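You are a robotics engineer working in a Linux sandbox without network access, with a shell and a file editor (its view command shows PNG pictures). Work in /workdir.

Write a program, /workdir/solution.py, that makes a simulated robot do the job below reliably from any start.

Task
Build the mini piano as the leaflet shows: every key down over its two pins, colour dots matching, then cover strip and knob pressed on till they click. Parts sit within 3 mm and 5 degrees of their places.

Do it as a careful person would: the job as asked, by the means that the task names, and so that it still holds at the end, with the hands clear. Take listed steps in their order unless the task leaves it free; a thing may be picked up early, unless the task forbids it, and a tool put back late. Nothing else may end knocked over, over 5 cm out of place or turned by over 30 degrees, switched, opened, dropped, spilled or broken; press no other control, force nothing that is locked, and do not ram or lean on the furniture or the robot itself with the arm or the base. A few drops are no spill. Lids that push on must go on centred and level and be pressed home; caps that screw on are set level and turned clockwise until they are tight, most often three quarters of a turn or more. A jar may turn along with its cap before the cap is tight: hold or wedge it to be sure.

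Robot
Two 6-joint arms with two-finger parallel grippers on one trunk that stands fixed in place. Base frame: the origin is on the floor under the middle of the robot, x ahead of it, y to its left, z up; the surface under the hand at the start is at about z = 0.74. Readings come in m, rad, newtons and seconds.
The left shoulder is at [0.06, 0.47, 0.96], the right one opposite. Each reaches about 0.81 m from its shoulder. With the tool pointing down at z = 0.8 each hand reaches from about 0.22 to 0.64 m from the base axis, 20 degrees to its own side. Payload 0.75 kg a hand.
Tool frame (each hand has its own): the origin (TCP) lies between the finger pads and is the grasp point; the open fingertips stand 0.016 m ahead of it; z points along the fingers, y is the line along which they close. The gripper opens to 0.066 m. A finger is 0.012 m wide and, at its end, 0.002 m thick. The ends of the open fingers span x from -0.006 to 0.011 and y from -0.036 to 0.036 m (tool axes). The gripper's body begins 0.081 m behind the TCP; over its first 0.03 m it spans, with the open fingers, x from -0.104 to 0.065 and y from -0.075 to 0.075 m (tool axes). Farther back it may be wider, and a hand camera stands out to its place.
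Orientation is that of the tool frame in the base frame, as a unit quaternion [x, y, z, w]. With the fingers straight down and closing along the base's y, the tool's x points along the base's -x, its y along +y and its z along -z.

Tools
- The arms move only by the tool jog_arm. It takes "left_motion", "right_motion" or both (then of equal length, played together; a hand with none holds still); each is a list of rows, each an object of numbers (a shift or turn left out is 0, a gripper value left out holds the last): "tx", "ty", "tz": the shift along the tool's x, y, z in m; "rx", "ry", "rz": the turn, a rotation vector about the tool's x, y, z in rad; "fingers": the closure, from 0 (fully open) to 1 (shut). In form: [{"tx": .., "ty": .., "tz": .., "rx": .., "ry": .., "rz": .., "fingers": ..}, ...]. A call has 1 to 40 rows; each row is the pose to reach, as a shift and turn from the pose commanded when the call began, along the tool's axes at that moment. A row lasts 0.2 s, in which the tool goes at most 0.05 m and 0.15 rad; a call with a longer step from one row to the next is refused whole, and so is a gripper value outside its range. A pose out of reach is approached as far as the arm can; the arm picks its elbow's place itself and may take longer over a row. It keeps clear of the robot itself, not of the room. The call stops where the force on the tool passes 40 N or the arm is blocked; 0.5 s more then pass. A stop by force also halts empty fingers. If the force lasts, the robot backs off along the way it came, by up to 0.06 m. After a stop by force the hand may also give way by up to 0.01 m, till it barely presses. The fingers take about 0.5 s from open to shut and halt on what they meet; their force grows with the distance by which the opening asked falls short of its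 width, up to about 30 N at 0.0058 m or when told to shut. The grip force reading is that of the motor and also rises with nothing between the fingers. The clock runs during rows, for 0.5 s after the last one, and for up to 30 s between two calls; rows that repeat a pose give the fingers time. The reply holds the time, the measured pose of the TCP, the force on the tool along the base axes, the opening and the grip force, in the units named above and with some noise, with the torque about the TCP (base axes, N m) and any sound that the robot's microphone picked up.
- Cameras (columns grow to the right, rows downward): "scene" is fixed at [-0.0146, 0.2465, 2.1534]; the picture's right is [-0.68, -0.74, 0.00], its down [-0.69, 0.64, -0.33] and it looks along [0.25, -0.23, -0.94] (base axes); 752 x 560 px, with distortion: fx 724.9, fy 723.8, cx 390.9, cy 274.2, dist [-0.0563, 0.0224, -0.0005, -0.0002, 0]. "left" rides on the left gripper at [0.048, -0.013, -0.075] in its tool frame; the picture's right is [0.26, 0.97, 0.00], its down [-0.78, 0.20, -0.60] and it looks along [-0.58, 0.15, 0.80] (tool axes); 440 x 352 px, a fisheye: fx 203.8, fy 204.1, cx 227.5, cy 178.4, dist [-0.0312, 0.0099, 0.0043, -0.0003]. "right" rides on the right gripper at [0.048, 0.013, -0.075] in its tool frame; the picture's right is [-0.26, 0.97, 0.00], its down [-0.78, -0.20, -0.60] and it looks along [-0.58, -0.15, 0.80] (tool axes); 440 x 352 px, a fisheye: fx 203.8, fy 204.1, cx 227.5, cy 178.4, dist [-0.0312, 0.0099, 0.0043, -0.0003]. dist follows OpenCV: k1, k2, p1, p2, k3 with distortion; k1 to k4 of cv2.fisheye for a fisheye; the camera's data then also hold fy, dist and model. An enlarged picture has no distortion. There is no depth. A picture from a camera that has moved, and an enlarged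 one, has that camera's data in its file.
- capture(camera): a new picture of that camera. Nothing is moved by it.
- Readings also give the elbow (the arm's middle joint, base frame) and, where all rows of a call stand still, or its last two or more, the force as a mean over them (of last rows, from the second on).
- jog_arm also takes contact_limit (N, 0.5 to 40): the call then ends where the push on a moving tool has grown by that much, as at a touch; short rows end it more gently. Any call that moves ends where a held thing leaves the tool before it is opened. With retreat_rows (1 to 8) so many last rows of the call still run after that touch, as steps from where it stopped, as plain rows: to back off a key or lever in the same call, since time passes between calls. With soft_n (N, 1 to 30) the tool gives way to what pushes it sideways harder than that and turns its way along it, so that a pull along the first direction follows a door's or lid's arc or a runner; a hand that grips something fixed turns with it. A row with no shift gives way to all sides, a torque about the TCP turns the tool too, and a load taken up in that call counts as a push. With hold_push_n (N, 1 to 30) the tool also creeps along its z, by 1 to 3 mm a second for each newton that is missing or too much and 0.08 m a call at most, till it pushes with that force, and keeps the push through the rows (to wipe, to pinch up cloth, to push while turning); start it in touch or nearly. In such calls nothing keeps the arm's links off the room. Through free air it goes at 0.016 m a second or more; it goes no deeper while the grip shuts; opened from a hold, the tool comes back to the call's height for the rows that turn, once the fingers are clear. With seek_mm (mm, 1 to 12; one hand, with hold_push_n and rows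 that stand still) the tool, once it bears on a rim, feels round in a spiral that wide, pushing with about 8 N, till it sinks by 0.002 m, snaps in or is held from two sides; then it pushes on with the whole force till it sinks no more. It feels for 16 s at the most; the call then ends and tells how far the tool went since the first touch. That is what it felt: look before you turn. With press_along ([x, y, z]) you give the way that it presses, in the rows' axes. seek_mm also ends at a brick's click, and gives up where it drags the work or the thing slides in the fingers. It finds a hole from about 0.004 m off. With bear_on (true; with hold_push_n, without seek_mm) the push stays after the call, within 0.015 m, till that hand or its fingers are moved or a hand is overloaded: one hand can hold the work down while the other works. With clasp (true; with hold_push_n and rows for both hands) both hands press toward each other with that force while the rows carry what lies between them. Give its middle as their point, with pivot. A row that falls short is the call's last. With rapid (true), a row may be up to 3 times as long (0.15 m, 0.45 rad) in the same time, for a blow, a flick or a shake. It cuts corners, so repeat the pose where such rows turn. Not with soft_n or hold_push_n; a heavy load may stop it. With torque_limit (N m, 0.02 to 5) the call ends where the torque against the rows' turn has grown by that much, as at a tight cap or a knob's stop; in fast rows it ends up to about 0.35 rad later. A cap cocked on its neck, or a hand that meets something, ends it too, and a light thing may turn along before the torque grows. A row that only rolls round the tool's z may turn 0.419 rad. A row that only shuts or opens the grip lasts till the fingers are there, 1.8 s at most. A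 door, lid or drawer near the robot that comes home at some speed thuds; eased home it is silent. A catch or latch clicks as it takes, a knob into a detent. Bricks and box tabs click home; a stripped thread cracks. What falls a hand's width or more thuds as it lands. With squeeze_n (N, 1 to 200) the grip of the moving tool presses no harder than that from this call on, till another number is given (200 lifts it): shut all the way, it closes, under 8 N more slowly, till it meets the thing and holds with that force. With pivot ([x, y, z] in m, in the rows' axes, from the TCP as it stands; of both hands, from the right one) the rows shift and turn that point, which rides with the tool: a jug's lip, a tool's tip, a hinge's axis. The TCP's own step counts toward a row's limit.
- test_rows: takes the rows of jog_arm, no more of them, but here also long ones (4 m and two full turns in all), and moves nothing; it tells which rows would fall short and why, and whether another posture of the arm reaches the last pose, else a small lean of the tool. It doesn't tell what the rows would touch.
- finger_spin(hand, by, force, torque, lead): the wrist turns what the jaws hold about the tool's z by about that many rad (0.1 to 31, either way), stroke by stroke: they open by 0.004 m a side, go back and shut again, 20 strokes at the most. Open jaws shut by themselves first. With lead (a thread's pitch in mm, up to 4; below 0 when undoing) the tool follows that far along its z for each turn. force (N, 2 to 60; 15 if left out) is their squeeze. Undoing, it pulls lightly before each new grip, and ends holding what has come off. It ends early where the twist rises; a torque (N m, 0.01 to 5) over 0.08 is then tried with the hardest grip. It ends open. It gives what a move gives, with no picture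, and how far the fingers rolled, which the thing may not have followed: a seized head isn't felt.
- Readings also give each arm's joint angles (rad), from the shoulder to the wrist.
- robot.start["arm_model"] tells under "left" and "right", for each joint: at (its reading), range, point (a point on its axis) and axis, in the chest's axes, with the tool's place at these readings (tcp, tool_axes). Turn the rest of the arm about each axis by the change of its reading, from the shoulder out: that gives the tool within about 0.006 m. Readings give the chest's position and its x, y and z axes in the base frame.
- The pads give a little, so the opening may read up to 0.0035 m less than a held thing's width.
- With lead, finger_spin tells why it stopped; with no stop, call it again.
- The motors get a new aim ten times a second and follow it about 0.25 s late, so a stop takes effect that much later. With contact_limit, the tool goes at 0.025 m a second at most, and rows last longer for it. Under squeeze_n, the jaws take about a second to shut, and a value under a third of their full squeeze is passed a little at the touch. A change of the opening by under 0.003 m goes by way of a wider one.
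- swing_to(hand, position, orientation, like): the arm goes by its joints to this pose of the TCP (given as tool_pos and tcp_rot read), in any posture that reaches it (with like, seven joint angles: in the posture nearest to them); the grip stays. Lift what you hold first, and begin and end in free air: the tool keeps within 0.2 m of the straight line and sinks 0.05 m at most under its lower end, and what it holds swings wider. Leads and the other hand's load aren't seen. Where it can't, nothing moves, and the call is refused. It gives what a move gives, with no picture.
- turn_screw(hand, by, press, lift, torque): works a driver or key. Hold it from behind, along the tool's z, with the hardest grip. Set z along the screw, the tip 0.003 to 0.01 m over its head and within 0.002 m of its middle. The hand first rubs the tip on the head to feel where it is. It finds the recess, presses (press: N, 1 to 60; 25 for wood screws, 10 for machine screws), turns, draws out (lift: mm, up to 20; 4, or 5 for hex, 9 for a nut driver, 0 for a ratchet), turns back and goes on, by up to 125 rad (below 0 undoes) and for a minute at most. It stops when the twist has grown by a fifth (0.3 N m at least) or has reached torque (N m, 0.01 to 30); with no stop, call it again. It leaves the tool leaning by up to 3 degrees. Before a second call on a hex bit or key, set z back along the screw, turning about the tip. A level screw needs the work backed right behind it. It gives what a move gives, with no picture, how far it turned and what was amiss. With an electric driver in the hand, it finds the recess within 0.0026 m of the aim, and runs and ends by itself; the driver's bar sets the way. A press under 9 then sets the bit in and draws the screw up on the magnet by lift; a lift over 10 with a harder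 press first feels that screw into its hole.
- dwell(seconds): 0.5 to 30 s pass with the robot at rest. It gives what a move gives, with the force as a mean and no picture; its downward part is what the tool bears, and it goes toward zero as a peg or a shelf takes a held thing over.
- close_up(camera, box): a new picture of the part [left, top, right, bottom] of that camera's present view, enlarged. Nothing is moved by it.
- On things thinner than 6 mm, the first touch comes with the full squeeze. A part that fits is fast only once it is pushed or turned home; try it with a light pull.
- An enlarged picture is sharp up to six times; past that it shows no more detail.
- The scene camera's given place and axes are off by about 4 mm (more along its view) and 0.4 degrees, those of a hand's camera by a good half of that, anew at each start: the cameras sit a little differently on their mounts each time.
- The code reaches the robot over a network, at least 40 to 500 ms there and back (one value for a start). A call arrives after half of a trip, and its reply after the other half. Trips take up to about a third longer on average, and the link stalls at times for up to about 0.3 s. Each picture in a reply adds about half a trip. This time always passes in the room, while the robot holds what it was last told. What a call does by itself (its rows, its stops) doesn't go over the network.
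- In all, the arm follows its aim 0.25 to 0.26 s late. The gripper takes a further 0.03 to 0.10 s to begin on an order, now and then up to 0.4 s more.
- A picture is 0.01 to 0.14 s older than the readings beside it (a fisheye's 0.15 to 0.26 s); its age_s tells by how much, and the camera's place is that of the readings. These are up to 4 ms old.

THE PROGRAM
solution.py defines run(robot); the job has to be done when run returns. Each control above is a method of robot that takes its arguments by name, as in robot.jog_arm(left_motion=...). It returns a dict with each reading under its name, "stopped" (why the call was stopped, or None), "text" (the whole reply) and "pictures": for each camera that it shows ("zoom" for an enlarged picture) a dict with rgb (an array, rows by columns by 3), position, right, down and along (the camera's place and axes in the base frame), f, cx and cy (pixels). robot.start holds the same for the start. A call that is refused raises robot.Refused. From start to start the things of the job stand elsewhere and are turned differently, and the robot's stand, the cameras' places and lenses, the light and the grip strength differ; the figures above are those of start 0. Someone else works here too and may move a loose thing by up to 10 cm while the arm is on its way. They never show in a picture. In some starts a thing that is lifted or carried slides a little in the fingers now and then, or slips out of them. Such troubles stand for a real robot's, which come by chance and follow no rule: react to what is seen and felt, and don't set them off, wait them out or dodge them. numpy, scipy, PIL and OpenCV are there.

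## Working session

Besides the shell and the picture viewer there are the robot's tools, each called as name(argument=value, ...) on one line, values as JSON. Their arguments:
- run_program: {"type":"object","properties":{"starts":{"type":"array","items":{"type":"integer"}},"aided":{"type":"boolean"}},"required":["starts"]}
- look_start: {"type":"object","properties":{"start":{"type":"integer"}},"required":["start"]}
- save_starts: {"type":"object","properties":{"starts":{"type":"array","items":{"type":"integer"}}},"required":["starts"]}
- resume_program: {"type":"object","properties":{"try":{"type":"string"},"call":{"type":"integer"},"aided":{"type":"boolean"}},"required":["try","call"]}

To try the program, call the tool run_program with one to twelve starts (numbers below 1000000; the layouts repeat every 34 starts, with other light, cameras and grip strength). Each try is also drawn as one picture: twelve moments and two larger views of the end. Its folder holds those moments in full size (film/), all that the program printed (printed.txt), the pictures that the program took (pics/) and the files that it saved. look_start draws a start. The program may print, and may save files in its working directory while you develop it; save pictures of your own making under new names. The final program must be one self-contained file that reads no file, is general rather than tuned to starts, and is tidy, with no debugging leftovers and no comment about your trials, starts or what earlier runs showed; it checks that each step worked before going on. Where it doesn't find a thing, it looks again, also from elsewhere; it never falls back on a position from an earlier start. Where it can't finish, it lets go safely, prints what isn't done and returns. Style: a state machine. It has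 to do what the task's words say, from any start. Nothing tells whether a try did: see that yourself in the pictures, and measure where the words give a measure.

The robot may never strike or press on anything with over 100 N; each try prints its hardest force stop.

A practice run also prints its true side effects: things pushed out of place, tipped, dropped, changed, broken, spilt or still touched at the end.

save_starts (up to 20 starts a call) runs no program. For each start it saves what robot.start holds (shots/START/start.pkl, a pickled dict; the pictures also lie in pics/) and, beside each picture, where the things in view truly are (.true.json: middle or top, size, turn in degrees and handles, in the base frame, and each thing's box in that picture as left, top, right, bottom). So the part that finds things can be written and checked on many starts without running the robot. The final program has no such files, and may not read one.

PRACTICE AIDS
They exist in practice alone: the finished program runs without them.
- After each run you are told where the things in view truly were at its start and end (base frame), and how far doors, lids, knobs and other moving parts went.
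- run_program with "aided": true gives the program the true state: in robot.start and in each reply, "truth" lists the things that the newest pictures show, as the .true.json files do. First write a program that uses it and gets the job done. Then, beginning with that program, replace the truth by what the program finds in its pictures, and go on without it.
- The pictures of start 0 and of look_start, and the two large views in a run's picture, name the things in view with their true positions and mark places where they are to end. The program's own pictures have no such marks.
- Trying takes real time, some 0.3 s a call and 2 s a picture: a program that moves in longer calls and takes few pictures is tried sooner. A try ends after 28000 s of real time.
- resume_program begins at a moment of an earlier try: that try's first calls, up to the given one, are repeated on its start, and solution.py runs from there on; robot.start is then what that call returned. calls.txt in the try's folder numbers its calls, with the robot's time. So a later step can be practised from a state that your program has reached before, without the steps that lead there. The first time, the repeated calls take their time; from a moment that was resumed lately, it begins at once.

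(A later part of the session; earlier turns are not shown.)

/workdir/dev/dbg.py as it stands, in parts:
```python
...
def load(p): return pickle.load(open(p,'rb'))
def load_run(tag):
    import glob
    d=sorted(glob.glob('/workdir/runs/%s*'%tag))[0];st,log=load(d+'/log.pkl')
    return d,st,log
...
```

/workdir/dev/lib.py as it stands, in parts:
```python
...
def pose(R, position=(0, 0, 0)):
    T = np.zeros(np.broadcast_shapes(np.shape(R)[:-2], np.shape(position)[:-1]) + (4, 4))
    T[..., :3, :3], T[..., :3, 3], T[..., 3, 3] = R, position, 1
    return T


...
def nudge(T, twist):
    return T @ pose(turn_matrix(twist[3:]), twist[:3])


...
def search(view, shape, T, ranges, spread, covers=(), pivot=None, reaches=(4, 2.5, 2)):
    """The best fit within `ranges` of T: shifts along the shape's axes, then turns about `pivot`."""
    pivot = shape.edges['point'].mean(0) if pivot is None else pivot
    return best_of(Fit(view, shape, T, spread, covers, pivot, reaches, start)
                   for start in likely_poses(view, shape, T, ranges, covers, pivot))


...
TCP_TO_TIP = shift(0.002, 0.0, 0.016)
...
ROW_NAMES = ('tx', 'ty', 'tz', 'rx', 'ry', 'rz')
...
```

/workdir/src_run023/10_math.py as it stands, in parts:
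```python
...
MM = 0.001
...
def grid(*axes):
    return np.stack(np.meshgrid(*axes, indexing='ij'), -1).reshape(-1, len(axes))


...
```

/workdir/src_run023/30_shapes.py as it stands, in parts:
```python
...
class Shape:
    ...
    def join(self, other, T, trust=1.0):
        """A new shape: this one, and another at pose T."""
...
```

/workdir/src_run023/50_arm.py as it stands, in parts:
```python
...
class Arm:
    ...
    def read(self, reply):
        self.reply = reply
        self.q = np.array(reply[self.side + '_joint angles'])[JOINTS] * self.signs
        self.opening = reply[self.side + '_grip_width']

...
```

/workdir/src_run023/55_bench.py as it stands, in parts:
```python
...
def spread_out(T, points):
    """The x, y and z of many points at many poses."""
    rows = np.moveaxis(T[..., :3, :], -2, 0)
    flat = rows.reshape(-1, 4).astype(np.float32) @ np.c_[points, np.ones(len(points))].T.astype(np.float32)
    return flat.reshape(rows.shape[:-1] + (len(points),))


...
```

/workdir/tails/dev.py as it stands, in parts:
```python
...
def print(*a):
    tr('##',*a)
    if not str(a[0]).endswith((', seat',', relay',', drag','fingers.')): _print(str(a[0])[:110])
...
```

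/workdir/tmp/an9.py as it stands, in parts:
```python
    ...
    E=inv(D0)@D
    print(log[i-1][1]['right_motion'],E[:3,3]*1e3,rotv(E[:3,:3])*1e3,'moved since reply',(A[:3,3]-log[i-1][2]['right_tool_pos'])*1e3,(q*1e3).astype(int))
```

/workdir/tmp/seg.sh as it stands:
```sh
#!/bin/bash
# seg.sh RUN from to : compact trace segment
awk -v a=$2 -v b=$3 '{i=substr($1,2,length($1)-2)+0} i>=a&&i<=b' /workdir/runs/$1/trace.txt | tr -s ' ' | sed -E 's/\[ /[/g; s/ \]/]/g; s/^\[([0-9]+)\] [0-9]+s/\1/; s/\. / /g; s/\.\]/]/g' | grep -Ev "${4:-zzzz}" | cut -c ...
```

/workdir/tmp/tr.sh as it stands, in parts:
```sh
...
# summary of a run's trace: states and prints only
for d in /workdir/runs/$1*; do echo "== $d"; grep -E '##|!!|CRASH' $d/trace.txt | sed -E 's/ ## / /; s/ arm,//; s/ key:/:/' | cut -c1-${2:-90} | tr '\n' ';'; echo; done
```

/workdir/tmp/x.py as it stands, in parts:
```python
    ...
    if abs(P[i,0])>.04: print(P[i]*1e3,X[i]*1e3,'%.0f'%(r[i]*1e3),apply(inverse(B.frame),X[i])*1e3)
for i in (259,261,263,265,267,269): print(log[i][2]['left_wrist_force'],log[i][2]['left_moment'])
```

```bash
cd /workdir && cat > tmp/base.py <<'E'
# refused / accepted commands near the base plate
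import sys,glob,re; sys.path.insert(0,'/workdir/dev')
from dbg import *
np.set_printoptions(precision=0,suppress=True,linewidth=200)
out=[]
for d in sorted(glob.glob('/workdir/runs/0[12]*')):
    try: st,log=load(d+'/log.pkl')
    except Exception: continue
    if not isinstance(log,list) or not log or len(log[0])!=3: continue
    C={};OP={'left':.066,'right':.066}
    for i,(n,k,r) in enumerate(log):
        if n=='swing_to':
            C[k['hand']]=None if r['stopped'] else pose(Rotation.from_quat(k['orientation']).as_matrix(),k['position'])
        if n=='jog_arm':
            for side in('left','right'):
                rows=k.get(side+'_motion')
                if not rows: continue
                if 'fingers' in rows[0]: OP[side]=(1-rows[0]['fingers'])*.066
                if C.get(side) is None: continue
                Ts=[nudge(C[side],np.array([w.get(a,0) for a in ROW_NAMES])) for w in rows]
                m=re.search(r"row (\d+): the arm would meet the robot's body; short by ([\d.]+)",r['text'])
                bad=int(m[1])-1 if m else None
                for j,T in enumerate(Ts):
                    if T[0,3]<.36 and T[2,3]<.95 and (bad is None or j<=bad) and not r['stopped']:
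                        out.append((d[-11:],i,j,side,T@TCP_TO_TIP,max(OP[side],r[side+'_grip_width']),float(m[2]) if j==bad else 0))
                C[side]=None if r['stopped'] or 'short by' in r['text'] else Ts[-1]
pickle.dump(out,open('/workdir/tmp/base.pkl','wb'))
print(len(out))
for o in out:
    if o[-1]: print(o[:4],'tip',(o[4][:3,3]-(0,0,.74))*1e3,'x',o[4][:3,0]*100,'z',o[4][:3,2]*100,'op %.0f short %.0f'%(o[5]*1e3,o[6]*1e3))
E
cat dev/lib.py; python3 tmp/base.py
```

```text
"""Builds the mini piano: black keys, white keys, cover strip, knob.

The scene camera finds the parts. The hand cameras measure them, and the frame,
by fitting outline models. Lengths are in metres and angles in radians.
"""
from copy import copy
from itertools import islice

import cv2
import numpy as np
from scipy.spatial import ConvexHull
from scipy.spatial.transform import Rotation

MM = 0.001
TABLE_Z = 0.74
UP = np.array([0.0, 0.0, 1.0])


# ---------------------------------------------------------------- poses

def unit(v):
    return v / (np.linalg.norm(v, axis=-1, keepdims=True) + 1e-12)


def wrap(angle):
    return (angle + np.pi) % (2 * np.pi) - np.pi


def grid(*axes):
    return np.stack(np.meshgrid(*axes, indexing='ij'), -1).reshape(-1, len(axes))


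def turn_matrix(vector):
    return cv2.Rodrigues(np.array(vector, float))[0]


def turn_vector(matrix):
    skew = (matrix - matrix.T)[[2, 0, 1], [1, 2, 0]] / 2
    if np.trace(matrix) > 2.9999:
        return skew
    return cv2.Rodrigues(np.ascontiguousarray(matrix))[0].ravel()


def about(axis, angle):
    """Rotation matrices about a coordinate axis, for one angle or many."""
    angle = np.asarray(angle, float)
    i, j = (axis + 1) % 3, (axis + 2) % 3
    R = np.zeros(angle.shape + (3, 3))
    R[..., axis, axis] = 1
    R[..., i, i] = R[..., j, j] = np.cos(angle)
    R[..., j, i] = np.sin(angle)
    R[..., i, j] = -R[..., j, i]
    return R


def pose(R, position=(0, 0, 0)):
    T = np.zeros(np.broadcast_shapes(np.shape(R)[:-2], np.shape(position)[:-1]) + (4, 4))
    T[..., :3, :3], T[..., :3, 3], T[..., 3, 3] = R, position, 1
    return T


def shift(x=0.0, y=0.0, z=0.0):
    return pose(np.eye(3), (x, y, z))


def upright(x, y, yaw, z=TABLE_Z):
    return pose(about(2, yaw), np.stack(np.broadcast_arrays(x, y, z), -1))


def hand_down(position, yaw, lean=0.0):
    """Fingers down with the camera toward `yaw`; `lean` swings the tips that way."""
    return pose(about(2, yaw) @ about(1, -lean) @ about(0, np.pi), position)


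def inverse(T):
    R = np.swapaxes(T[..., :3, :3], -1, -2)
    return pose(R, -(R @ T[..., :3, 3:])[..., 0])


def apply(T, points):
    return np.asarray(points, float) @ np.swapaxes(T[..., :3, :3], -1, -2) + (
        T[:3, 3] if T.ndim == 2 else T[..., None, :3, 3])


def nudge(T, twist):
    return T @ pose(turn_matrix(twist[3:]), twist[:3])


def twist_between(A, B):
    """Shift and turn from A to B, along A's axes."""
    D = inverse(A) @ B
    return np.r_[D[:3, 3], turn_vector(D[:3, :3])]


def yaw_of(T):
    return np.arctan2(T[..., 1, 0], T[..., 0, 0])


def tilt_of(T):
    return np.arccos(np.clip(T[2, 2], -1, 1))


class Trouble(Exception):
    """A step did not work out."""


# ---------------------------------------------------------------- pictures

class View:
    """A picture with its lens; `T` is the camera's pose as the robot gives it."""

    def __init__(self, picture):
        self.picture, self.rgb = picture, np.asarray(picture['rgb'])
        self.size = np.array(self.rgb.shape[1::-1])
        self.f = np.array([picture['f'], picture.get('fy', picture['f'])])
        self.centre = np.array([picture['cx'], picture['cy']]) - 0.5
        self.lens, self.dist = picture.get('model'), picture.get('dist')
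        U, _, V = np.linalg.svd(np.c_[picture['right'], picture['down'], picture['along']])
        self.T = pose(U @ V, picture['position'])
        self.smooth = cv2.GaussianBlur(self.rgb.astype(np.float32), (0, 0), 0.7)
        blurred = cv2.GaussianBlur(self.smooth, (0, 0), 1.3)
        self.evened = blurred / (blurred.max(2, keepdims=True) / 2 + 40)

    def pixels(self, points):
        """Where points, given in the camera's axes, lie in the picture."""
        xy, z, k = points[..., :2], points[..., 2:], self.dist
        if self.lens == 'fisheye':
            r = np.linalg.norm(xy, axis=-1, keepdims=True) + 1e-12
            angle = np.arctan2(r, z)
            return self.centre + self.f * xy / r * angle * np.polyval([*k[3::-1], 1], angle ** 2)
        xy = xy / np.maximum(z, 1e-4)
        if self.dist is not None:
            r2 = (xy ** 2).sum(-1, keepdims=True)
            p = np.array([k[3], k[2]])
            xy = xy * (np.polyval([k[4], k[1], k[0], 1], r2) + 2 * (xy @ p)[..., None]) + p * r2
        return self.centre + self.f * xy

    def shows(self, uv, margin=3):
        inside = np.all((uv > margin) & (uv < self.size - 1 - margin), -1)
        if self.lens == 'fisheye':
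            inside &= np.linalg.norm(uv - self.centre, axis=-1) < 1.06 * self.f[0] - margin
        return inside


def sample(image, uv):
    uv = uv.astype(np.float32)
    return cv2.remap(image, uv[..., 0], uv[..., 1], cv2.INTER_LINEAR, borderMode=cv2.BORDER_REPLICATE)


# ---------------------------------------------------------------- outline models

EDGE = np.dtype([('point', float, 3), ('along', float, 3), ('face', float, 3), ('beyond', float, 3),
                 ('colour', float, 3), ('radius', float), ('least', float), ('noise', float),
                 ('trust', float)])
BRIGHT = np.ones(3) / 3
RED = np.array([1.0, -0.7, -0.3])
FELT = np.array([-1.6, 2.0, -0.4])
STEEL = np.array([1.0, -0.2, 0.3])
ANY = np.zeros(3)


class Shape:
    """Edge points and convex solids of a thing. Its methods take millimetres.

    An edge runs anticlockwise round its face. It is used where that face looks at the camera,
    by a cosine of `least`, and the face beyond it does not. `colour` weighs the change of red,
    green and blue from outside to inside (ANY takes every change); `radius` rounds the edge.
    `noise` is the error, in pixels, to be expected where an edge is found.
    """

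    def __init__(self, noise=0.6):
        self.edges, self.solids, self.noise = np.zeros(0, EDGE), [], noise

    def add(self, points, along, colour, face=0, beyond=0, radius=0, least=0.25):
        new = np.zeros(len(points), EDGE)
        values = points * MM, along, face, beyond, colour, radius * MM, least, self.noise, 1
        for name, value in zip(EDGE.names, values):
            new[name] = value
        self.edges = np.concatenate([self.edges, new])

    def line(self, a, b, colour, step=5, **kind):
        a, b = np.array(a, float), np.array(b, float)
        count = max(2, round(np.linalg.norm(b - a) / step))
        self.add(a + (b - a) * (np.arange(count)[:, None] + 0.5) / count, unit(b - a), colour, **kind)

    def top(self, corners, colour, step):
        for a, b in zip(corners, np.roll(corners, -1, 0)):
            if np.linalg.norm(b - a) > 3:
                self.line(a, b, colour, step, face=UP)

    def ring(self, centre, radius, colour, count):
        R = about(2, np.arange(count) * 2 * np.pi / count)
        self.add(centre + radius * R[..., 0], R[..., 1], colour, face=UP)

    def rod(self, x, y, low, high, radius, colour, step=3):
        self.line((x, y, low), (x, y, high), colour, step, radius=radius)
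        self.line((x, y, high), (x, y, low), colour, step, radius=radius)

    def solid(self, corners):
        self.solids.append(np.unique(ConvexHull(np.array(corners) * MM).equations.round(7), axis=0))

    def block(self, low, high, colour, step=5, floor=True, **kind):
        """The silhouette and solid between two level outlines."""
        faces = [high] + [[low[i - 1], low[i], high[i], high[i - 1]] for i in range(len(low))]
        normals = {}
        for face in faces + [low[::-1]] * floor:
            normal = unit(np.cross(face, np.roll(face, -1, 0)).sum(0).astype(float))
            normals.update({(face[i - 1], face[i]): normal for i in range(len(face))})
        for (a, b), normal in normals.items():
            if (b, a) in normals:
                self.line(a, b, colour, step, face=normal, beyond=normals[b, a], **kind)
        self.solid(low + high)

    def join(self, other, T, trust=1.0):
        """A new shape: this one, and another at pose T."""
        edges = other.edges.copy()
        edges['point'] = apply(T, edges['point'])
        for name in ('along', 'face', 'beyond'):
            edges[name] = edges[name] @ T[:3, :3].T
        edges['trust'] *= trust
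        both = Shape()
        both.edges = np.concatenate([self.edges, edges])
        both.solids = self.solids + other.solids_at(T)
        return both

    def solids_at(self, T):
        back = inverse(T)
        return [planes @ back for planes in self.solids]


def rectangle(x0, x1, y0, y1, z):
    return [(x0, y0, z), (x1, y0, z), (x1, y1, z), (x0, y1, z)]


def box(x0, x1, y0, y1, z0, z1):
    return rectangle(x0, x1, y0, y1, z0), rectangle(x0, x1, y0, y1, z1)


# The frame's axes: x from the key fronts to the rear pins (x = 0), y toward the knob, z from the table.
DOTS = {'red': (180, 55, 50), 'orange': (225, 128, 52), 'yellow': (225, 190, 48), 'green': (68, 140, 68),
        'teal': (58, 152, 152), 'blue': (58, 75, 155), 'purple': (130, 65, 148), 'pink': (210, 112, 138)}
KEY_WHITE = np.array([232, 226, 212])
HUES = unit(np.array([np.subtract(rgb, np.mean(rgb)) for rgb in DOTS.values()]))
HEAD_Y = 82.25 - 23.5 * np.arange(8)
SLOT_WIDTH = np.array([70.5 / 5] * 5 + [94 / 7] * 7 + [23.5])
SLOT_Y = 94 - np.cumsum(SLOT_WIDTH) + SLOT_WIDTH / 2
WHITE_SLOTS, BLACK_SLOTS = [0, 2, 4, 5, 7, 9, 11, 12], [1, 3, 6, 8, 10]
RAIL_Z, CHEEK_Z, KEY_HEIGHT, KEY_GAP = 19.6, 46.0, 16.0, 1.2
STUDS, SHAFT = [(4, 104), (4, -104)], (-89, 119)
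COVER_LIP = 9.0


def frame_shape():
    shape = Shape()
    for y, hue in zip(HEAD_Y, HUES):
        for side in (1, -1):
            x, edge = -130.8 + side * 4.5, y + side * 8
            shape.line((x, y - side * 5.5, 25.3), (x, y + side * 5.5, 25.3), hue, 3, face=UP)
            shape.line((-130.8 + side * 2.5, edge, 25.3), (-130.8 - side * 2.5, edge, 25.3), hue, 2, face=UP)
    for x in (0, -65, -103):
        for side in (1, -1):
            shape.line((x + side * 8.9, -side * 90, RAIL_Z), (x + side * 8.9, side * 90, RAIL_Z),
                       FELT, 9, face=UP, beyond=(side, 0, 0))
    for y0, y1 in ((95.8, 141.9), (-111.8, -95.8)):
        shape.block(*box(-134.2, 21.2, y0 + 2.7, y1 - 2.7, 15, CHEEK_Z - 2.7), RED, 6, False, radius=2.7)
        shape.solid(sum(box(-136.4, 23.4, y0 + 0.5, y1 - 0.5, 0, CHEEK_Z - 0.5), []))
    for x, side in ((24, 1), (15.1, -1)):
        shape.line((x, -side * 92, 35.5), (x, side * 92, 35.5), RED, 8, face=UP, beyond=(side, 0, 0))
    shape.solid(sum(box(15.1, 24, -96, 96, 0, 35.5), []))
    shape.solid(sum(box(-135.8, -125.8, -96, 96, 0, 25.1), []))
    for y in SLOT_Y:
        shape.rod(0, y, RAIL_Z + 2, RAIL_Z + 12, 1.93, STEEL)
    for x, y in [(-65, y) for y in SLOT_Y[BLACK_SLOTS]] + [(-103, y) for y in HEAD_Y]:
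        shape.rod(x, y, RAIL_Z + 1, RAIL_Z + 4, 1.93, STEEL)
    for x, y in STUDS + [SHAFT]:
        shape.rod(x, y, CHEEK_Z + 1, CHEEK_Z + 6, 2.95, -RED, 1.7)
    return shape


def head_offset(index):
    return HEAD_Y[index] - SLOT_Y[WHITE_SLOTS[index]]


def white_shape(index):
    """A white key; its origin lies under the rear hole."""
    shape, middle = Shape(0.9), head_offset(index)
    tail, head = (SLOT_WIDTH[WHITE_SLOTS[index]] - KEY_GAP) / 2, (23.5 - KEY_GAP) / 2
    corners = np.array([(-123, middle - head), (-83.1, middle - head), (-83.1, -tail), (12, -tail),
                        (12, tail), (-83.1, tail), (-83.1, middle + head), (-123, middle + head)])
    shape.top(np.c_[corners, [KEY_HEIGHT] * 8], BRIGHT, 4)
    foot = np.c_[corners, [0] * 8]
    for a, b in zip(np.roll(foot, 1, 0), foot):
        if np.linalg.norm(b - a) > 3:
            shape.line(a, b, BRIGHT, 4, face=unit(np.cross(b - a, UP)), least=0.03)
    shape.ring((-109, middle, KEY_HEIGHT), 8, HUES[index] - BRIGHT / 2, 20)
    shape.ring((0, 0, KEY_HEIGHT), 2.55, -BRIGHT, 8)
    shape.solid(sum(box(-123, -83.1, middle - head, middle + head, 0, KEY_HEIGHT), []))
    shape.solid(sum(box(-83.1, 12, -tail, tail, 0, KEY_HEIGHT), []))
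    return shape


def black_shape():
    """A black key; its origin lies under the rear hole. Its gloss may be darker or brighter than the ground."""
    shape, cap = Shape(1.8), rectangle(-77, -20.4, -4.95, 4.95, 27)
    shape.block(*box(-82, 12, -6, 6, 0, KEY_HEIGHT), ANY, 3, least=0.03)
    shape.block(rectangle(-82, -20.4, -6, 6, KEY_HEIGHT), cap, ANY, 3, False, least=0.03)
    shape.top(cap, ANY, 4)
    shape.top(rectangle(-30, 12, -6, 6, KEY_HEIGHT), ANY, 3)
    shape.ring((0, 0, KEY_HEIGHT), 2.7, -BRIGHT, 12)
    return shape


def cover_shape():
    shape = Shape(1.2)
    shape.top(rectangle(-112, 112, -21, 21, 18), ANY, 3.5)
    for side in (1, -1):
        shape.line((90 * side, 21 * side, 0), (-90 * side, 21 * side, 0), RED, 8, face=(0, side, 0))
        shape.ring((104 * side, 0, 18), 3.3, -BRIGHT, 14)
    shape.solid(sum(box(-112, 112, -21, 21, COVER_LIP, 18), []))
    shape.solid(sum(box(-94, 94, -21, 21, 0, COVER_LIP), []))
    return shape


def knob_shape():
    shape = Shape(1.0)
    shape.ring((0, 0, 18), 7.9, BRIGHT, 32)
    shape.rod(0, 0, 2, 14, 10.8, -BRIGHT, 1.5)
    shape.solid([(10.3 * np.cos(a), 10.3 * np.sin(a), z) for a in np.arange(8) * np.pi / 4 for z in (0, 17)])
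    return shape


def fingertip_shape(opening):
    """The fingertips' silhouettes, as the hand's own camera sees them."""
    shape, half = Shape(), opening / 2 / MM
    for side in (1, -1):
        for ends in (((-12, half + 1.9, -20), (-5.2, half, 0)), ((-5.2, half, 0), (5.2, half, 0)),
                     ((5.2, half + 0.8, 0), (9.2, half + 10.2, -20))):
            shape.line(*(np.array(ends) * (1, side, 1))[::-side], -BRIGHT, 1.2)
    return shape


def finger_shape(opening):
    """Solids that hold the fingers."""
    shape, half = Shape(), opening / 2 / MM
    for side in (1, -1):
        for sections in (((-5.7, 5.7, -0.2, 1.8, 0.3), (-19, 14, 2, 20, -38)),
                         ((-18, 13, 2, 20, -36), (-24, 22, 4.5, 28, -49), (-38, 25, 7, 40, -68),
                          (-38, 25, 9, 60, -90))):
            shape.solid([(x, side * (half + y), z) for section in sections for x, y, z in rectangle(*section)])
    return shape


# ---------------------------------------------------------------- parts

GRIP = np.dtype([('tip', float, (4, 4)), ('opening', float), ('cost', float)])
FINGER_PLAY = 12.0
KEY_LEANS = [-0.42, -0.28, -0.12, 0.12, 0.28, 0.42]
WIDE_LEANS = [-0.95, -0.8, -0.68, -0.55] + KEY_LEANS + [0.55, 0.68]
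SLANTS = grid([-0.42, -0.28, -0.14, 0, 0.14, 0.28, 0.42], [-0.45, -0.25, 0, 0.25, 0.45])


def place_mm(x, y, z):
    return shift(x * MM, y * MM, z * MM)


def grips_along(places, y, width, top, leans, floor=9.0, slants=((0, 0),)):
    """Grips across a part that lies along x, in millimetres, with the fingertips down to `floor`.

    A slant rolls the hand about the part's length and skews it about the upright, to reach farther.
    """
    x, yaw, lean, slant = grid(places, (0, np.pi), leans, np.arange(len(slants))).T
    roll, skew = np.array(slants, float)[slant.astype(int)].T
    opening = width + FINGER_PLAY + 12 * np.abs(skew) + 1.5 * (top - floor - 4) * np.abs(roll)
< truncated lines 374-1623 >
...   for look in self.looks():
            if bench.frame is not None or look.find_frame():
                if not self.mapped:
                    look.map_surroundings()
                    self.mapped = True
                look.find_parts()
                if not bench.unfound():
                    return self.choose
        bench.false_spots.clear()
        self.vain_surveys += 1
        return self.choose

    def choose(self):
        """Picks the next part, the arm and the grip."""
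        bench = self.bench
        if not bench.missing():
            return self.finish
        parts = [part for part in bench.due() if part.pose is not None and part.handlings < MOST_HANDLINGS]
        parts.sort(key=lambda part: part is not self.part)
        self.plan = None
        if parts and bench.frame is not None:
            self.plan = next_plan(bench, self.arms, parts) or cheapest(clearing_plans(bench, self.arms, parts))
        if self.plan is None:
            for part in bench.due():
                part.pose = None
            self.vain_surveys += bool(parts)
            return self.survey if self.vain_surveys < MOST_SURVEYS else self.finish
        if not self.plan.arm.calibrated:
            self.calibrate(self.plan.arm)
            return self.choose
        self.part = self.plan.part
        self.part.pose = self.plan.source
        self.part.handlings += 1
        print('%s: %s arm, %s' % (self.part.name, self.plan.arm.side, self.plan.way))
        return self.approach

    def approach(self):
        """Hovers over the part and makes sure that it is there."""
        arm, part, bench = self.plan.arm, self.part, self.bench
        self.go(arm, shift(z=HOVER) @ part.pose @ self.plan.grip)
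        self.part_here, view = part.pose, arm.look()
        fit = self.sight(view, 0.016)
        if fit.share < 0.55:
            spot, part.pose = apply(part.pose, part.middle), None
            self.hand_survey(arm, view).find_parts()
            if part.pose is not None:
                return self.choose
            bench.false_spots.append(spot)
            return self.survey
        off = twist_between(part.pose @ shift(*part.middle), arm.camera() @ fit.T @ shift(*part.middle))
        if np.hypot(*off[:2]) > 0.012 or abs(off[5]) > 0.1:
            part.pose = level(arm.camera() @ fit.T)
            return self.choose
        arm.calibrate(arm.q, fit, part.pose, PART_SLACK)
        self.part_here = arm.camera() @ fit.T
        return self.drag if self.plan.way == 'drag' else self.grasp

    def grasp(self):
        """Comes down on the part, grips it and lifts it."""
        arm, part, plan = self.arm, self.part, self.plan
        arm.move(shift(z=part.height - plan.grip[2, 3] + 0.012) @ self.part_here @ plan.grip, opening=plan.opening)
        self.follow_part()
        for tries in range(6):
            arm.move(self.part_here @ plan.grip, pace=0.006, free=False, insist=True)
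            self.follow_part()
            off = (inverse(self.part_here) @ arm.tip() - plan.grip)[:3, 3]
            if np.all(np.abs(off) < (np.array([3, 2.5, 1.3]) + 0.2 * tries) * MM):
                break
        if not -3 * MM < off[2] < 3.5 * MM:
            raise Trouble('the fingers do not get down round the %s' % part.name)
        held = inverse(arm.tip()) @ self.part_here
        arm.set_fingers(0, squeeze_n=FIRM_SQUEEZE if part.clicks else SQUEEZE)
        if arm.opening < EMPTY_OPENING:
            raise Trouble('the fingers missed the %s' % part.name)
        self.held, slant = squared_up(held, plan.grip)
        self.gripped = self.held
        outward = BASE_PLATE_X + 0.015 - apply(self.part_here, part.corners)[:, 0].min()
        if outward > 0:
            arm.move(shift(z=6 * MM) @ arm.tip(), pace=0.006, exact=False, free=False)
            arm.move(shift(x=outward) @ arm.tip(), pace=0.008, free=False)
        self.taken = arm.q
        arm.move_joints(arm.raised(arm.q, HOVER), pace=0.012)
        self.bench.bare = self.bench.bare_without(part)
        self.follow_load(arm.look(), np.r_[np.array([1, 1.5, 1]) * MM + 0.006 * slant.sum(), slant])
        self.gripped = self.held
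        return self.line_up if plan.way == 'seat' else self.set_down

    def drag(self):
        """Slides the part along the table under the fingertips."""
        arm, part, plan = self.arm, self.part, self.plan
        start = self.part_here @ plan.grip
        arm.move(shift(z=0.012) @ start)
        self.follow_part()
        start, end = self.part_here @ plan.grip, plan.goal @ inverse(part.pose) @ self.part_here @ plan.grip
        arm.move(shift(z=-5 * MM) @ start, pace=0.004, free=False)
        steps = int(np.linalg.norm(end[:3, 3] - start[:3, 3]) / 0.04) + 1
        for step in range(1, steps + 1):
            arm.move(shift(z=-5 * MM) @ nudge(start, twist_between(start, end) * step / steps), pace=0.005, free=False)
        arm.move_joints(arm.raised(arm.q, HOVER), pace=0.012)
        part.pose = plan.goal
        return self.check_spot

    def can_reach(self, goal):
        T = goal @ inverse(self.held)
        return np.all(self.arm.allows(self.arm.solve(np.array([T, shift(z=HOVER) @ T])), 0.3))

    def set_down(self):
        """Puts the held part on a free spot of the table."""
        arm, part, bench = self.arm, self.part, self.bench
        grips = np.array([(inverse(self.held), arm.opening + 8 * MM, 0)], GRIP)
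        goal = self.plan.goal
        if self.plan.way != 'relay' or np.isinf(grip_costs(arm, part, goal, grips, bench.heights(part))[0][0]):
            plan = cheapest(Relay(bench, self.arms, part).plans(arm, grips, arm.tip()[None], 0))
            if plan is None:
                return self.put_back
            goal = plan.goal
        self.go(arm, shift(z=HOVER) @ goal @ inverse(self.held))
        self.follow_load(arm.look())
        arm.move(shift(z=0.012) @ goal @ inverse(self.held), pace=0.015)
        arm.move(shift(z=-2 * MM) @ goal @ inverse(self.held), pace=0.005, free=False)
        part.pose = level(arm.tip() @ self.held)
        self.let_go()
        return self.check_spot

    def put_back(self):
        """Returns the held part to where it was taken."""
        arm = self.arm
        self.go(arm, arm.tip(arm.raised(self.taken, HOVER)))
        arm.move_joints(self.taken, pace=0.006, free=False)
        self.part.pose = level(arm.tip() @ self.held)
        self.let_go()
        return self.check_spot

    def check_spot(self):
        """Notes where a part has come to lie."""
        self.part_here = self.part.pose
        fit = self.sight(self.arm.look(), 0.012)
        self.part.pose = level(self.arm.camera() @ fit.T) if fit.share > 0.55 else None
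        return self.survey if self.part.pose is None else self.choose

    def line_up(self):
        """Brings the held part over its seat, and finds the frame there."""
        arm, part, bench = self.arm, self.part, self.bench
        seats = [turn for turn in part.seat @ part.turns if self.can_reach(bench.frame @ turn)]
        if not seats:
            return self.set_down
        self.seat = min(seats, key=lambda seat: abs(wrap(yaw_of(bench.frame @ seat) - yaw_of(self.plan.goal))))
        self.frame_here = bench.frame
        self.go(arm, shift(z=HOVER) @ bench.frame @ self.seat @ inverse(self.held))
        if self.hole_errors(self.seat, 0.008) is None:
            return self.find_frame_again
        off = twist_between(bench.frame @ shift(*FRAME_MIDDLE), self.frame_here @ shift(*FRAME_MIDDLE))
        if np.hypot(*off[:2]) > 8 * MM or abs(off[5]) > 0.04:
            bench.frame = level(self.frame_here)
        return self.lower

    def find_frame_again(self):
        """Draws the load back and looks for the frame from above."""
        arm = self.arm
        self.troubles += 1
        arm.move_joints(arm.raised(arm.q, 0.04), exact=False)
        for aside in (0.3, 0.3):
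            arm.move_joints(arm.q + (aside * np.sign(arm.shoulder[1, 3]), 0, 0, 0, 0, 0), exact=False)
            if self.scene_survey().find_frame():
                return self.line_up if self.troubles < MOST_TROUBLES else self.set_down
        return self.set_down

    def lower(self):
        """Lowers the part over its pins, lining it up at each stage; where it catches, it goes back a stage.

        A white key's head is aimed a little away from the neighbour that it may land on.
        """
        arm, part, crowded = self.arm, self.part, self.bench.crowded_side(self.part)
        stage, tries, aim = 0, 0, -0.5 * MM * crowded
        for _ in range(MOST_TRIMS):
            gripped, seat = self.gripped, self.seat @ pose(about(2, -aim / part.length))
            fingertips = apply(inverse(self.held), rectangle(-0.005, 0.005, -part.width / 2, part.width / 2, 0))
            lowest = max(part.stages[-1], part.guard + 1 * MM - fingertips[:, 2].min())
            height = max(part.stages[stage], lowest)
            arm.trim(self.frame_here @ shift(z=height) @ seat @ inverse(self.held), apply(self.held, part.holes),
                     pace=0.005 if stage else 0.012, free=stage == 0, insist=True)
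            errors = self.hole_errors(seat)
            if errors is None:
                raise Trouble('the frame is not to be seen under the %s' % part.name)
            aside, down = np.abs(errors[:, :2]).max(), stage == 0 or errors[:, 2].max() < height + 3 * MM
            lined_up = down and aside < (0.75 + 0.15 * tries) * MM
            on_pins = aside < PIN_PLAY and np.all(errors[:, 2] < part.engaged)
            if stage and (on_pins or lined_up and height < lowest + 2 * MM):
                return self.press if part.clicks else self.release
            if lined_up:
                stage, tries = stage + 1, 0
            elif stage and (aside > PIN_PLAY or tries > 2 * down or self.gripped is not gripped):
                if isinstance(part, WhiteKey) and not down and errors[1, 2] < KEY_HEIGHT + 2 * MM:
                    aim = np.clip(aim - 0.5 * MM * (crowded or np.sign(errors[1, 1])), -1.2 * MM, 1.2 * MM)
                stage, tries = stage - 1, 0
            else:
                tries += 1
        raise Trouble('the %s does not go over its pins' % part.name)

    def press(self):
        """Presses the part on, a little more each time, till it clicks."""
        arm, part = self.arm, self.part
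        T = self.frame_here @ self.seat @ inverse(self.held)
        arm.clicked = False
        for depth in (1, 3, 5, 7, 9, 12):
            arm.move(shift(z=-depth * MM) @ T, pace=0.004, free=False)
            if arm.clicked:
                arm.move(T, pace=0.004, free=False)
                return self.release
        raise Trouble('the %s does not click' % part.name)

    def release(self):
        self.let_go()
        return self.check_seat

    def check_seat(self):
        """Sees whether the part is down on its seat; in doubt, also from the side."""
        arm, part = self.arm, self.part
        part.pose = None
        for aside in (0, 0.16, -0.32):
            if aside:
                arm.move_joints(arm.q + (aside * np.sign(arm.shoulder[1, 3]), 0, 0, 0, 0, 0))
            fitted = self.fitted_pose(0.008 if aside else 0.004)
            if fitted is not None and np.all(np.abs(apply(fitted - self.seat, part.holes)) < SEAT_PLAY):
                part.placed, self.vain_surveys = True, 0
                return self.choose
            if fitted is not None:
                part.pose, self.part_here = self.bench.frame @ fitted, self.frame_here @ fitted
        print('The %s is not down on its seat.' % part.name)
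        part.handlings += 1
        if part.pose is None or part.handlings > MOST_HANDLINGS:
            part.pose = None
            return self.survey
        return self.grasp

    def recover(self):
        """Rises clear, then puts down what is still held, or takes stock anew."""
        arm = self.arm
        if arm is None or arm not in self.out:
            return self.survey
        if self.plan is not None:
            self.plan.part.distrust(self.plan.grip)
        if self.held is not None:
            rise = np.clip(TABLE_Z + 0.12 - arm.tip()[2, 3], 0.01, 0.06)
            arm.move_joints(arm.raised(arm.q, rise), pace=0.01, free=False)
            if arm.opening > EMPTY_OPENING:
                self.failed_to_put += 1
                return self.put_back if self.failed_to_put > 2 else self.set_down
        self.let_go()
        if self.part is not None and not self.part.placed:
            self.part.pose = None
        return self.survey

    def finish(self):
        """Lets go of anything still held, on the table, and takes the hands clear."""
        if self.held is not None:
            self.put_back()
        self.park()


def run(robot):
    Builder(robot).run()
30562
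('/019_start0', 52, 2, 'right') tip [311. 111.  23.] x [91. 17. 37.] z [ 35.  10. -93.] op 24 short 8
('/019_start0', 64, 2, 'right') tip [310. 113.  28.] x [91. 17. 37.] z [ 35.  11. -93.] op 24 short 4
('019_start28', 279, 6, 'right') tip [279. 112.  15.] x [62. 72. 29.] z [ 21.  20. -96.] op 24 short 5
('019_start28', 291, 5, 'right') tip [279. 111.  17.] x [63. 72. 29.] z [ 21.  20. -96.] op 24 short 3
('/019_start7', 331, 3, 'left') tip [298. 159.  17.] x [96. -8. 28.] z [ 28.  -2. -96.] op 34 short 4
('/019_start7', 343, 3, 'left') tip [300. 157.  15.] x [96. -7. 29.] z [ 29.  -2. -96.] op 35 short 6
('/019_start7', 355, 4, 'left') tip [298. 161.  13.] x [96. -7. 28.] z [ 28.  -1. -96.] op 35 short 7
('/019_start7', 367, 3, 'left') tip [299. 162.  13.] x [96. -7. 28.] z [ 28.  -1. -96.] op 35 short 8
('020_start58', 254, 4, 'left') tip [256. 108.  14.] x [-97.   0. -24.] z [ 24.  -3. -97.] op 34 short 6
('023_start90', 376, 4, 'right') tip [254. 102.  13.] x [  1. -99. -13.] z [  7.  13. -99.] op 34 short 3
('023_start90', 388, 4, 'right') tip [254. 101.  13.] x [-1. 99. 14.] z [  7.  14. -99.] op 34 short 4
('023_start90', 400, 4, 'right') tip [254. 107.  19.] x [-3. 95. 30.] z [  6.  31. -95.] op 34 short 3
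('023_start90', 412, 4, 'right') tip [257. 108.  17.] x [  3. -95. -30.] z [  6.  30. -95.] op 34 short 4
('023_start90', 488, 7, 'right') tip [256. 104.  14.] x [  1. -99. -14.] z [  8.  14. -99.] op 34 short 3
('023_start90', 579, 2, 'right') tip [212. -69.  42.] x [99. 16.  7.] z [   7.    2. -100.] op 66 short 3
('023_start90', 589, 2, 'right') tip [213. -69.  43.] x [98. 16.  7.] z [   7.    2. -100.] op 66 short 6
('023_start90', 599, 3, 'right') tip [212. -69.  39.] x [99. 16.  7.] z [   7.    2. -100.] op 66 short 8
('023_start90', 609, 3, 'right') tip [212. -69.  39.] x [98. 16.  7.] z [   7.    2. -100.] op 66 short 8
('023_start90', 619, 3, 'right') tip [212. -69.  39.] x [98. 16.  7.] z [   7.    2. -100.] op 66 short 9
('023_start90', 629, 2, 'right') tip [212. -68.  43.] x [99. 16.  7.] z [   7.    2. -100.] op 66 short 4
('023_start90', 639, 3, 'right') tip [212. -69.  39.] x [99. 16.  7.] z [   7.    2. -100.] op 66 short 7
```

```bash
cd /workdir; python3 - <<'E'
import sys; sys.path.insert(0,'/workdir/dev')
from dbg import *
np.set_printoptions(precision=0,suppress=True,linewidth=200)
out=load('tmp/base.pkl');last={}
for o in out:
    if not o[-1] and o[4][0,3]<.225 and o[4][2,3]<.80:
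        k=(o[0],o[3],tuple((o[4][:3,0]*3).round()))
        if k not in last or o[4][0,3]+o[4][2,3]<last[k][4][0,3]+last[k][4][2,3]: last[k]=o
for o in last.values(): print(o[:4],'tip',(o[4][:3,3]-(0,0,.74))*1e3,'x',o[4][:3,0]*100,'z',o[4][:3,2]*100,'op %.0f'%(o[5]*1e3))
E
```

```text
('/019_start0', 362, 5, 'right') tip [196.  63.  17.] x [ 94.  15. -31.] z [-32.   2. -95.] op 34
('020_start34', 215, 2, 'right') tip [195.  62.  14.] x [ 94.  14. -31.] z [-32.   1. -95.] op 34
('020_start56', 311, 4, 'right') tip [222.  94.  14.] x [100.  -3.  -3.] z [  -3.    4. -100.] op 34
('020_start56', 548, 6, 'right') tip [212. -75.  11.] x [ 97.  16. -18.] z [-17.  -4. -98.] op 66
('020_start56', 549, 3, 'right') tip [223. -80.  30.] x [ 97.  17. -15.] z [-15.  -1. -99.] op 66
('020_start58', 435, 4, 'right') tip [ 217. -343.   11.] x [-98. -18.   8.] z [  -8.   -2. -100.] op 35
('020_start58', 615, 6, 'right') tip [ 202. -135.   15.] x [ 98.   4. -19.] z [-19.   1. -98.] op 66
('021_start68', 203, 4, 'right') tip [197.  67.  21.] x [ 94.  15. -31.] z [-31.   3. -95.] op 35
('023_start90', 321, 2, 'right') tip [222.  85.   8.] x [100.  -3.  -4.] z [  -4.    1. -100.] op 34
```

```bash
cd /workdir && cat > tmp/base2.py <<'E'
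import sys; sys.path.insert(0,'/workdir/dev')
from dbg import *
np.set_printoptions(precision=0,suppress=True,linewidth=200)
out=load('/workdir/tmp/base.pkl')
T=np.array([o[4] for o in out]);bad=np.array([o[-1] for o in out]);op=np.array([o[5] for o in out])
keep=(bad>0)|((T[:,0,3]<.33)&(T[:,2,3]<.86));T,bad,op=T[keep],bad[keep],op[keep];out=[o for o,k in zip(out,keep) if k]
_,u=np.unique(np.c_[(T[:,:3].reshape(-1,12)*([30,30,30,500]*3)).round(),bad],axis=0,return_index=True);T,bad,op=T[u],bad[u],op[u];out=[out[i] for i in u]
print(len(T),(bad>0).sum())
def dist(P):
    x,_,z=spread_out(T,P);return np.hypot(np.maximum(x-.178,0),np.maximum(z-.81,0))+np.minimum(0,np.maximum(x-.178,z-.81))
C=grid(np.arange(-120,61,5),np.arange(0,81,10),np.arange(-160,1,5))*MM
res=[]
for c in np.array_split(C,40):
    D=np.minimum(dist(c),dist(c*(1,-1,1)));r=D[bad==0].min(0);res.append((r,(D[bad>0]-r)))
r=np.concatenate([a for a,b in res]);M=np.concatenate([b for a,b in res],1)
B=[o for o in out if o[-1]];left=np.ones(len(B),bool);sh=bad[bad>0]
while left.any():
    sc=(M[left]<0).sum(0)-(np.abs(M[left]+sh[left,None]*.6)*(M[left]<0)).sum(0)*30;sc[r<0]=-9;i=sc.argmax()
    if sc[i]<=0: break
    print(C[i]*1e3,'r',round(r[i]*1e3),[(B[j][0][-7:],round(M[j,i]*1e3),round(sh[j]*1e3)) for j in np.where(left&(M[:,i]<0))[0]]);left&=M[:,i]>=0
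print([B[j][:2] for j in np.where(left)[0]])
E
python3 tmp/base2.py
```

```text
13846 21
[ -90.   10. -130.] r 47 [('start28', -3, 5), ('start28', 0, 3), ('_start0', -5, 8), ('_start0', -1, 4), ('_start7', 0, 4), ('_start7', -4, 7), ('_start7', -4, 8), ('_start7', -3, 6)]
[ -10.   40. -105.] r 54 [('start90', -2, 3), ('start90', -1, 3), ('start90', -2, 4)]
[  25.   20. -110.] r 55 [('start58', -4, 6)]
[ 50.  70. -80.] r 7 [('start90', -1, 4)]
[('023_start90', 488), ('023_start90', 609), ('023_start90', 619), ('023_start90', 599), ('023_start90', 579), ('023_start90', 639), ('023_start90', 629), ('023_start90', 589)]
```

```bash
cd /workdir && for s in 80 97; do n=$(grep -m1 "does not click" runs/023_start$s/trace.txt | sed -E 's/^\[([0-9]+)\].*/\1/'); bash tmp/seg.sh 023_start$s $((n-24)) $((n+8)) 'rival|frame|cal' | cut -c1-100; echo; done
```

```text
565 sight 1.00/32 [0.2 0.5 0.2 0 0 0] tip [1.4 0.6 1.2]
568 load 1.00/32 [0.2 0 0.2 0 0.1 -0] at [1.2 -0 10.5] w 20.6
568 -> line_up
572 load 1.00/32 [0.2 -0 0 0 0.1 0] at [1.1 -0 10.5] w 20.6
572 ERR [0.4 1.5 60.3]
572 -> lower
574 load 1.00/32 [-0 0 -0 -0 -0 -0] at [1.1 -0 10.5] w 20.6
574 ERR [0.1 -0.1 24.8]
576 load 1.00/32 [0 -0 0 0 0 0] at [1.1 0 10.5] w 20.6
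576 ERR [1.3 0.6 16.8]
578 load 1.00/32 [0 -0 0 0 0 0] at [1.1 0 10.5] w 20.9
578 ERR [-1.3 -1.3 11.1]
580 load 1.00/32 [-0 -0 -0 -0 -0 0] at [1.1 0 10.5] w 20.9
580 ERR [0.2 -0.7 13.6]
582 load 1.00/32 [0 -0 0 0 0 0] at [1.1 0 10.5] w 20.9
582 ERR [0.3 -0.1 8.9]
582 -> press
588 ## Trouble in press: the knob does not click
589 -> set_down
593 load 1.00/32 [0.8 0.1 -0.1 0 0.3 -0] at [0.3 -0.1 10.5] w 20.9

554 load 0.97/33 [-0 -0 -0 -0 0 0] at [0.5 0.1 10.5] w 20.5
554 ERR [0.7 1 12.2]
556 load 0.97/33 [-0 -0 -0 0 -0 0] at [0.6 0.1 10.5] w 20.5
556 ERR [0.5 0.6 11.3]
558 load 0.97/33 [0 -0 -0 -0 -0 0] at [0.5 0.1 10.5] w 20.5
558 ERR [-0.6 -1.9 11.9]
560 load 0.97/33 [0 0 0 0 0 -0] at [0.5 0.1 10.5] w 20.5
560 ERR [1.3 1.5 15.5]
562 load 0.97/33 [-0 -0 -0 -0 -0 0] at [0.6 0.1 10.5] w 20.5
562 ERR [0.1 0.2 14.6]
564 load 0.97/33 [0 -0 -0 0 -0 0] at [0.5 0.1 10.5] w 20.5
564 ERR [0 -0.3 11.9]
566 load 0.97/33 [-0 0 0 0 0 -0] at [0.5 0.1 10.5] w 20.5
566 ERR [1.1 1 12.2]
568 load 0.97/33 [-0 0 -0 -0 -0 -0] at [0.6 0.1 10.5] w 20.5
568 ERR [1 1.4 15.3]
570 load 0.97/33 [-0 0 0 -0 -0 -0] at [0.6 0.1 10.5] w 20.5
570 ERR [-0.2 0.3 15]
572 load 0.97/33 [-0.1 -0 0 -0 -0 0] at [0.6 0.1 10.4] w 20.5
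572 ERR [0.2 0.3 9.8]
572 -> press
578 ## Trouble in press: the knob does not click
579 -> set_down
581 ## The knob has slid in the fingers.
581 load 0.89/36 [4.8 0.2 0.5 0.5 -362.9 -0.5] at [-0.3 -0.1 10.7] w 20.5
586 -> check_spot
```

```bash
cd /workdir && cat > tmp/pr.py <<'E'
# press phase details: pr.py RUN  (all knob/cover presses)
import sys,re,glob; sys.path.insert(0,'/workdir/dev')
from dbg import *
for d in sorted(sum([glob.glob('/workdir/runs/%s*'%a) for a in sys.argv[1:]],[])):
    L=open(d+'/trace.txt').read().split('\n');st,log=load(d+'/log.pkl');part=None
    for j,l in enumerate(L):
        m=re.search(r'## (knob|cover strip): (\w+) arm',l)
        if m: part,side=m[1],m[2];gz=L[j+1].split('z ')[1].split('] x')[0]
        if '-> press' in l and part=='knob':
            i=int(l[1:l.index(']')]);err=L[j-1].split('ERR')[1];k=i
            while log[k][0]!='jog_arm': k-=1
            p0=np.array(log[k][2][side+'_tool_pos']);f0=np.array(log[k][2][side+'_wrist_force']);s=''
            for n,kw,r in log[i+1:i+7]:
                if n!='jog_arm': break
                s+=' (%.1f %.1f %.1f|%.0f)'%(*((np.array(r[side+'_tool_pos'])-p0)*1e3),r[side+'_wrist_force'][2]-f0[2])
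                if 'snap' in r['text']: s+=' SNAP';break
            print(d[-7:],side[0],' '.join(gz.split()),' '.join(err.split()),s)
E
python3 tmp/pr.py 020 021 023
```

```text
start34 r [-1.2 -0. -9.9 [ 0.4 -0.6 5.4]  (0.3 -0.7 -3.1|1) SNAP
start51 r [ 2.8 -0. -9.6 [-0.4 -0.5 5.7]  (-0.1 0.1 -5.1|6) SNAP
start56 r [-1.2 -0. -9.9 [-0.3 0. 4.4]  (-0.7 -0.3 -2.5|3) SNAP
start58 r [ 0. -0. -10. [ 0.8 -0.5 5.8]  (0.6 0.3 -3.1|-0) SNAP
start62 r [ 0. -0. -10. [ 0.6 -0.7 4.4]  (0.2 0.9 -2.2|4) SNAP
start40 r [ 0. -0. -10. [ 1.2 -0.5 5.6]  (-0.1 -0.2 -2.5|4) SNAP
start49 r [-2.8 -0. -9.6 [-1.2 -1.3 4.1]  (-3.9 -1.7 -2.6|2) SNAP
start60 r [-2.8 -0. -9.6 [-1.3 -1.4 5.4]  (0.1 -0.6 -3.1|8) SNAP
start68 r [-1.2 -0. -9.9 [ 1.7 -0.4 5.7]  (-0.1 -1.0 -2.7|8) SNAP
start71 r [-2.8 -0. -9.6 [0.1 0.1 8.7]  (0.3 -0.1 -3.8|8) (0.3 -0.3 -3.9|7) (1.5 1.3 -3.5|9) (1.5 1.2 -3.6|9) (1.5 1.2 -3.7|11) (1.9 1.4 -3.6|11)
start71 l [-1.2 0. -9.9 [ 1. -0.4 8.3]  (-0.5 0.6 -6.1|4) SNAP
start75 r [-2.8 -0. -9.6 [0. 0.3 8.9]  (-0.5 -0.7 -7.3|-2) SNAP
start78 r [-1.2 -0. -9.9 [ 0.4 -0.2 6.1]  (0.2 0.1 -0.6|4) (0.3 0.2 -1.6|9) (0.3 0.3 -1.8|8) (0.0 0.2 -3.4|4) (0.1 0.4 -3.4|5) (1.1 1.8 -4.1|14)
start78 l [ 0. 0. -10. [ 0.2 -0.7 5.4]  (0.3 -0.5 -3.1|-0) SNAP
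start76 r [-1.2 -0. -9.9 [ 0.8 -0.5 6.4]  (-0.1 0.1 -4.2|0) SNAP
start80 r [ 2.8 -0. -9.6 [ 0.3 -0.1 8.9]  (0.3 2.9 -1.0|6) (-0.7 1.7 -6.0|0) (-0.6 2.0 -6.9|3) (-0.5 2.0 -6.9|4) (-0.3 2.1 -7.1|9) (-0.3 2.2 -7.1|10)
start80 l [-1.2 0. -9.9 [ 0.4 -0.2 7.2]  (-0.3 -0.5 -5.4|0) SNAP
start85 r [ 2.8 -0. -9.6 [-0.5 -0.1 6.7]  (0.3 0.3 -5.4|3) SNAP
start87 r [-2.8 -0. -9.6 [-0.8 -0.8 5.5]  (0.3 0.1 -2.4|4) SNAP
start97 r [-2.8 -0. -9.6 [0.2 0.3 9.8]  (0.6 0.6 -0.5|4) (0.6 0.7 -1.6|-2) (1.1 1.0 -6.0|-1) (1.2 1.1 -6.2|2) (1.2 1.2 -6.3|4) (1.2 1.1 -6.1|5)
start97 l [-1.2 0. -9.9 [0.5 0.3 8.3]  (-0.1 0.7 -5.8|1) SNAP
```

```bash
cd /workdir && for s in 76 85 96; do grep "does not go over" runs/023_start$s/trace.txt | sed -E 's/^\[([0-9]+)\].*/\1/' | while read n; do echo "== $s $n"; bash tmp/seg.sh 023_start$s $((n-58)) $n | grep -E 'approach' | tail -1;  bash tmp/seg.sh 023_start$s $((n-50)) $n | grep -E 'ERR|slid' | sed -E 's/^[0-9]+ ERR //' | head -16 | tr '\n' ' '; echo; done; done
```

```text
== 76 180
[3.1 -0.5 60.2 3.1 -0.8 60.1] [0.3 1.6 30.9 0.3 2 31.7] [0.2 0.7 26.1 0.2 1.1 27.3] [1.3 0.6 27.9 1.3 0.5 28.9] [1.1 0.5 28.2 1.1 0.4 29.2] [1.7 3.7 17.4 1.7 3.9 16.4] [-0.2 -0.3 27.1 -0.2 -0.3 26.5] [1.4 1.1 17.2 1.4 1.1 16.4] [-0.1 0.6 13.8 -0.1 0.6 13.2] 150 ## The black key has slid in the fingers. [-1.4 0.3 7.5 -1.4 -0.1 8.5] [-1.4 -0.1 11.6 -1.4 -0.2 12.3] [-1.3 0.2 12 -1.3 0.1 12.5] [-1.3 0.2 11.3 -1.3 -0.1 11.7] [-1.3 -0 11.3 -1.3 -0.1 11.6] [-0.9 -0 27.3 -0.9 -0.2 26.8] 
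== 85 309
[-1 0.2 57.5 -1 0.4 57.4] [0.6 1.1 35.1 0.6 1.6 35.5] [1.5 0.8 34.6 1.5 1.3 35] [1.9 2 34.6 1.9 2.1 35.1] [0 -1.1 28.3 0 -1 30] [4.4 4.7 27.4 4.4 4.5 26.2] [0.9 1.6 28.8 0.9 1.2 29.5] [1.9 1.9 36.2 1.9 2.5 36.5] [0.4 0.3 31.5 0.4 0.2 32.8] [1.2 0.3 22.1 1.2 1 22.1] [0.2 0.6 18.1 0.2 1.1 18.7] [1.6 1.6 20.8 1.6 2 20.9] [0.9 0.6 19.9 0.9 0.5 20.6] 287 ## The orange key has slid in the fingers. [1.9 1.6 20.8 2 2.8 16.2] [1.6 0.9 20.3 1.6 0.8 19] 
== 85 643
[-0.8 1 59.5 -0.7 1.3 59.1] [0.2 -0.1 29 0.2 0.2 29.9] [1.2 1.3 20.1 1.2 1.9 20.8] [1.1 0.2 19.9 1.1 1 20.8] [-0.2 0.3 17.5 -0.2 0.8 20.5] 605 ## The purple key has slid in the fingers. [1.6 1.1 18.6 1.7 2.4 16.1] [0.7 0.4 18.4 0.7 1.1 18.5] [1.3 1.2 19.3 1.4 1.8 19] [0.9 0.8 19.1 0.9 0.2 19.4] 613 ## The purple key has slid in the fingers. [1.6 1 18.8 1.7 2.3 15.9] [1.3 1 18.5 1.3 1.5 17.7] [1.4 1.1 19 1.3 0.9 18.3] [1.4 1.3 19.1 1.4 1.4 18.6] [1.1 0.8 19 1 0.2 18.6] 
== 96 319
[1 -1 60.4 1 -1 59.7] [0.3 0.8 32.5 0.3 1.2 33.4] [-0.1 0.1 29.6 -0.1 0.5 30.8] [0.7 0.9 19.6 0.7 1.6 21.1] [0.7 1.3 20.2 0.7 1.4 21.8] [0.5 -0.2 29.9 0.5 -0 31.4] [0.8 0.7 18.6 0.8 1.2 20.5] [0.4 0.7 18.6 0.5 0.7 20.7] [0.9 1.7 16.3 0.9 2.9 15.8] [0.9 0 17 0.9 0.1 16.9] [1 0.2 18.4 1 0.2 18.3] [0.5 -0.8 18.5 0.5 -0.6 18.6] [1.1 2.2 16.1 1 2.7 16.2] [0 -0.2 16.4 0 -0.6 17.1] [0.4 1.8 13.7 0.4 2.2 14.1] [0.8 0.3 19.3 0.8 0.5 19.5] 
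```

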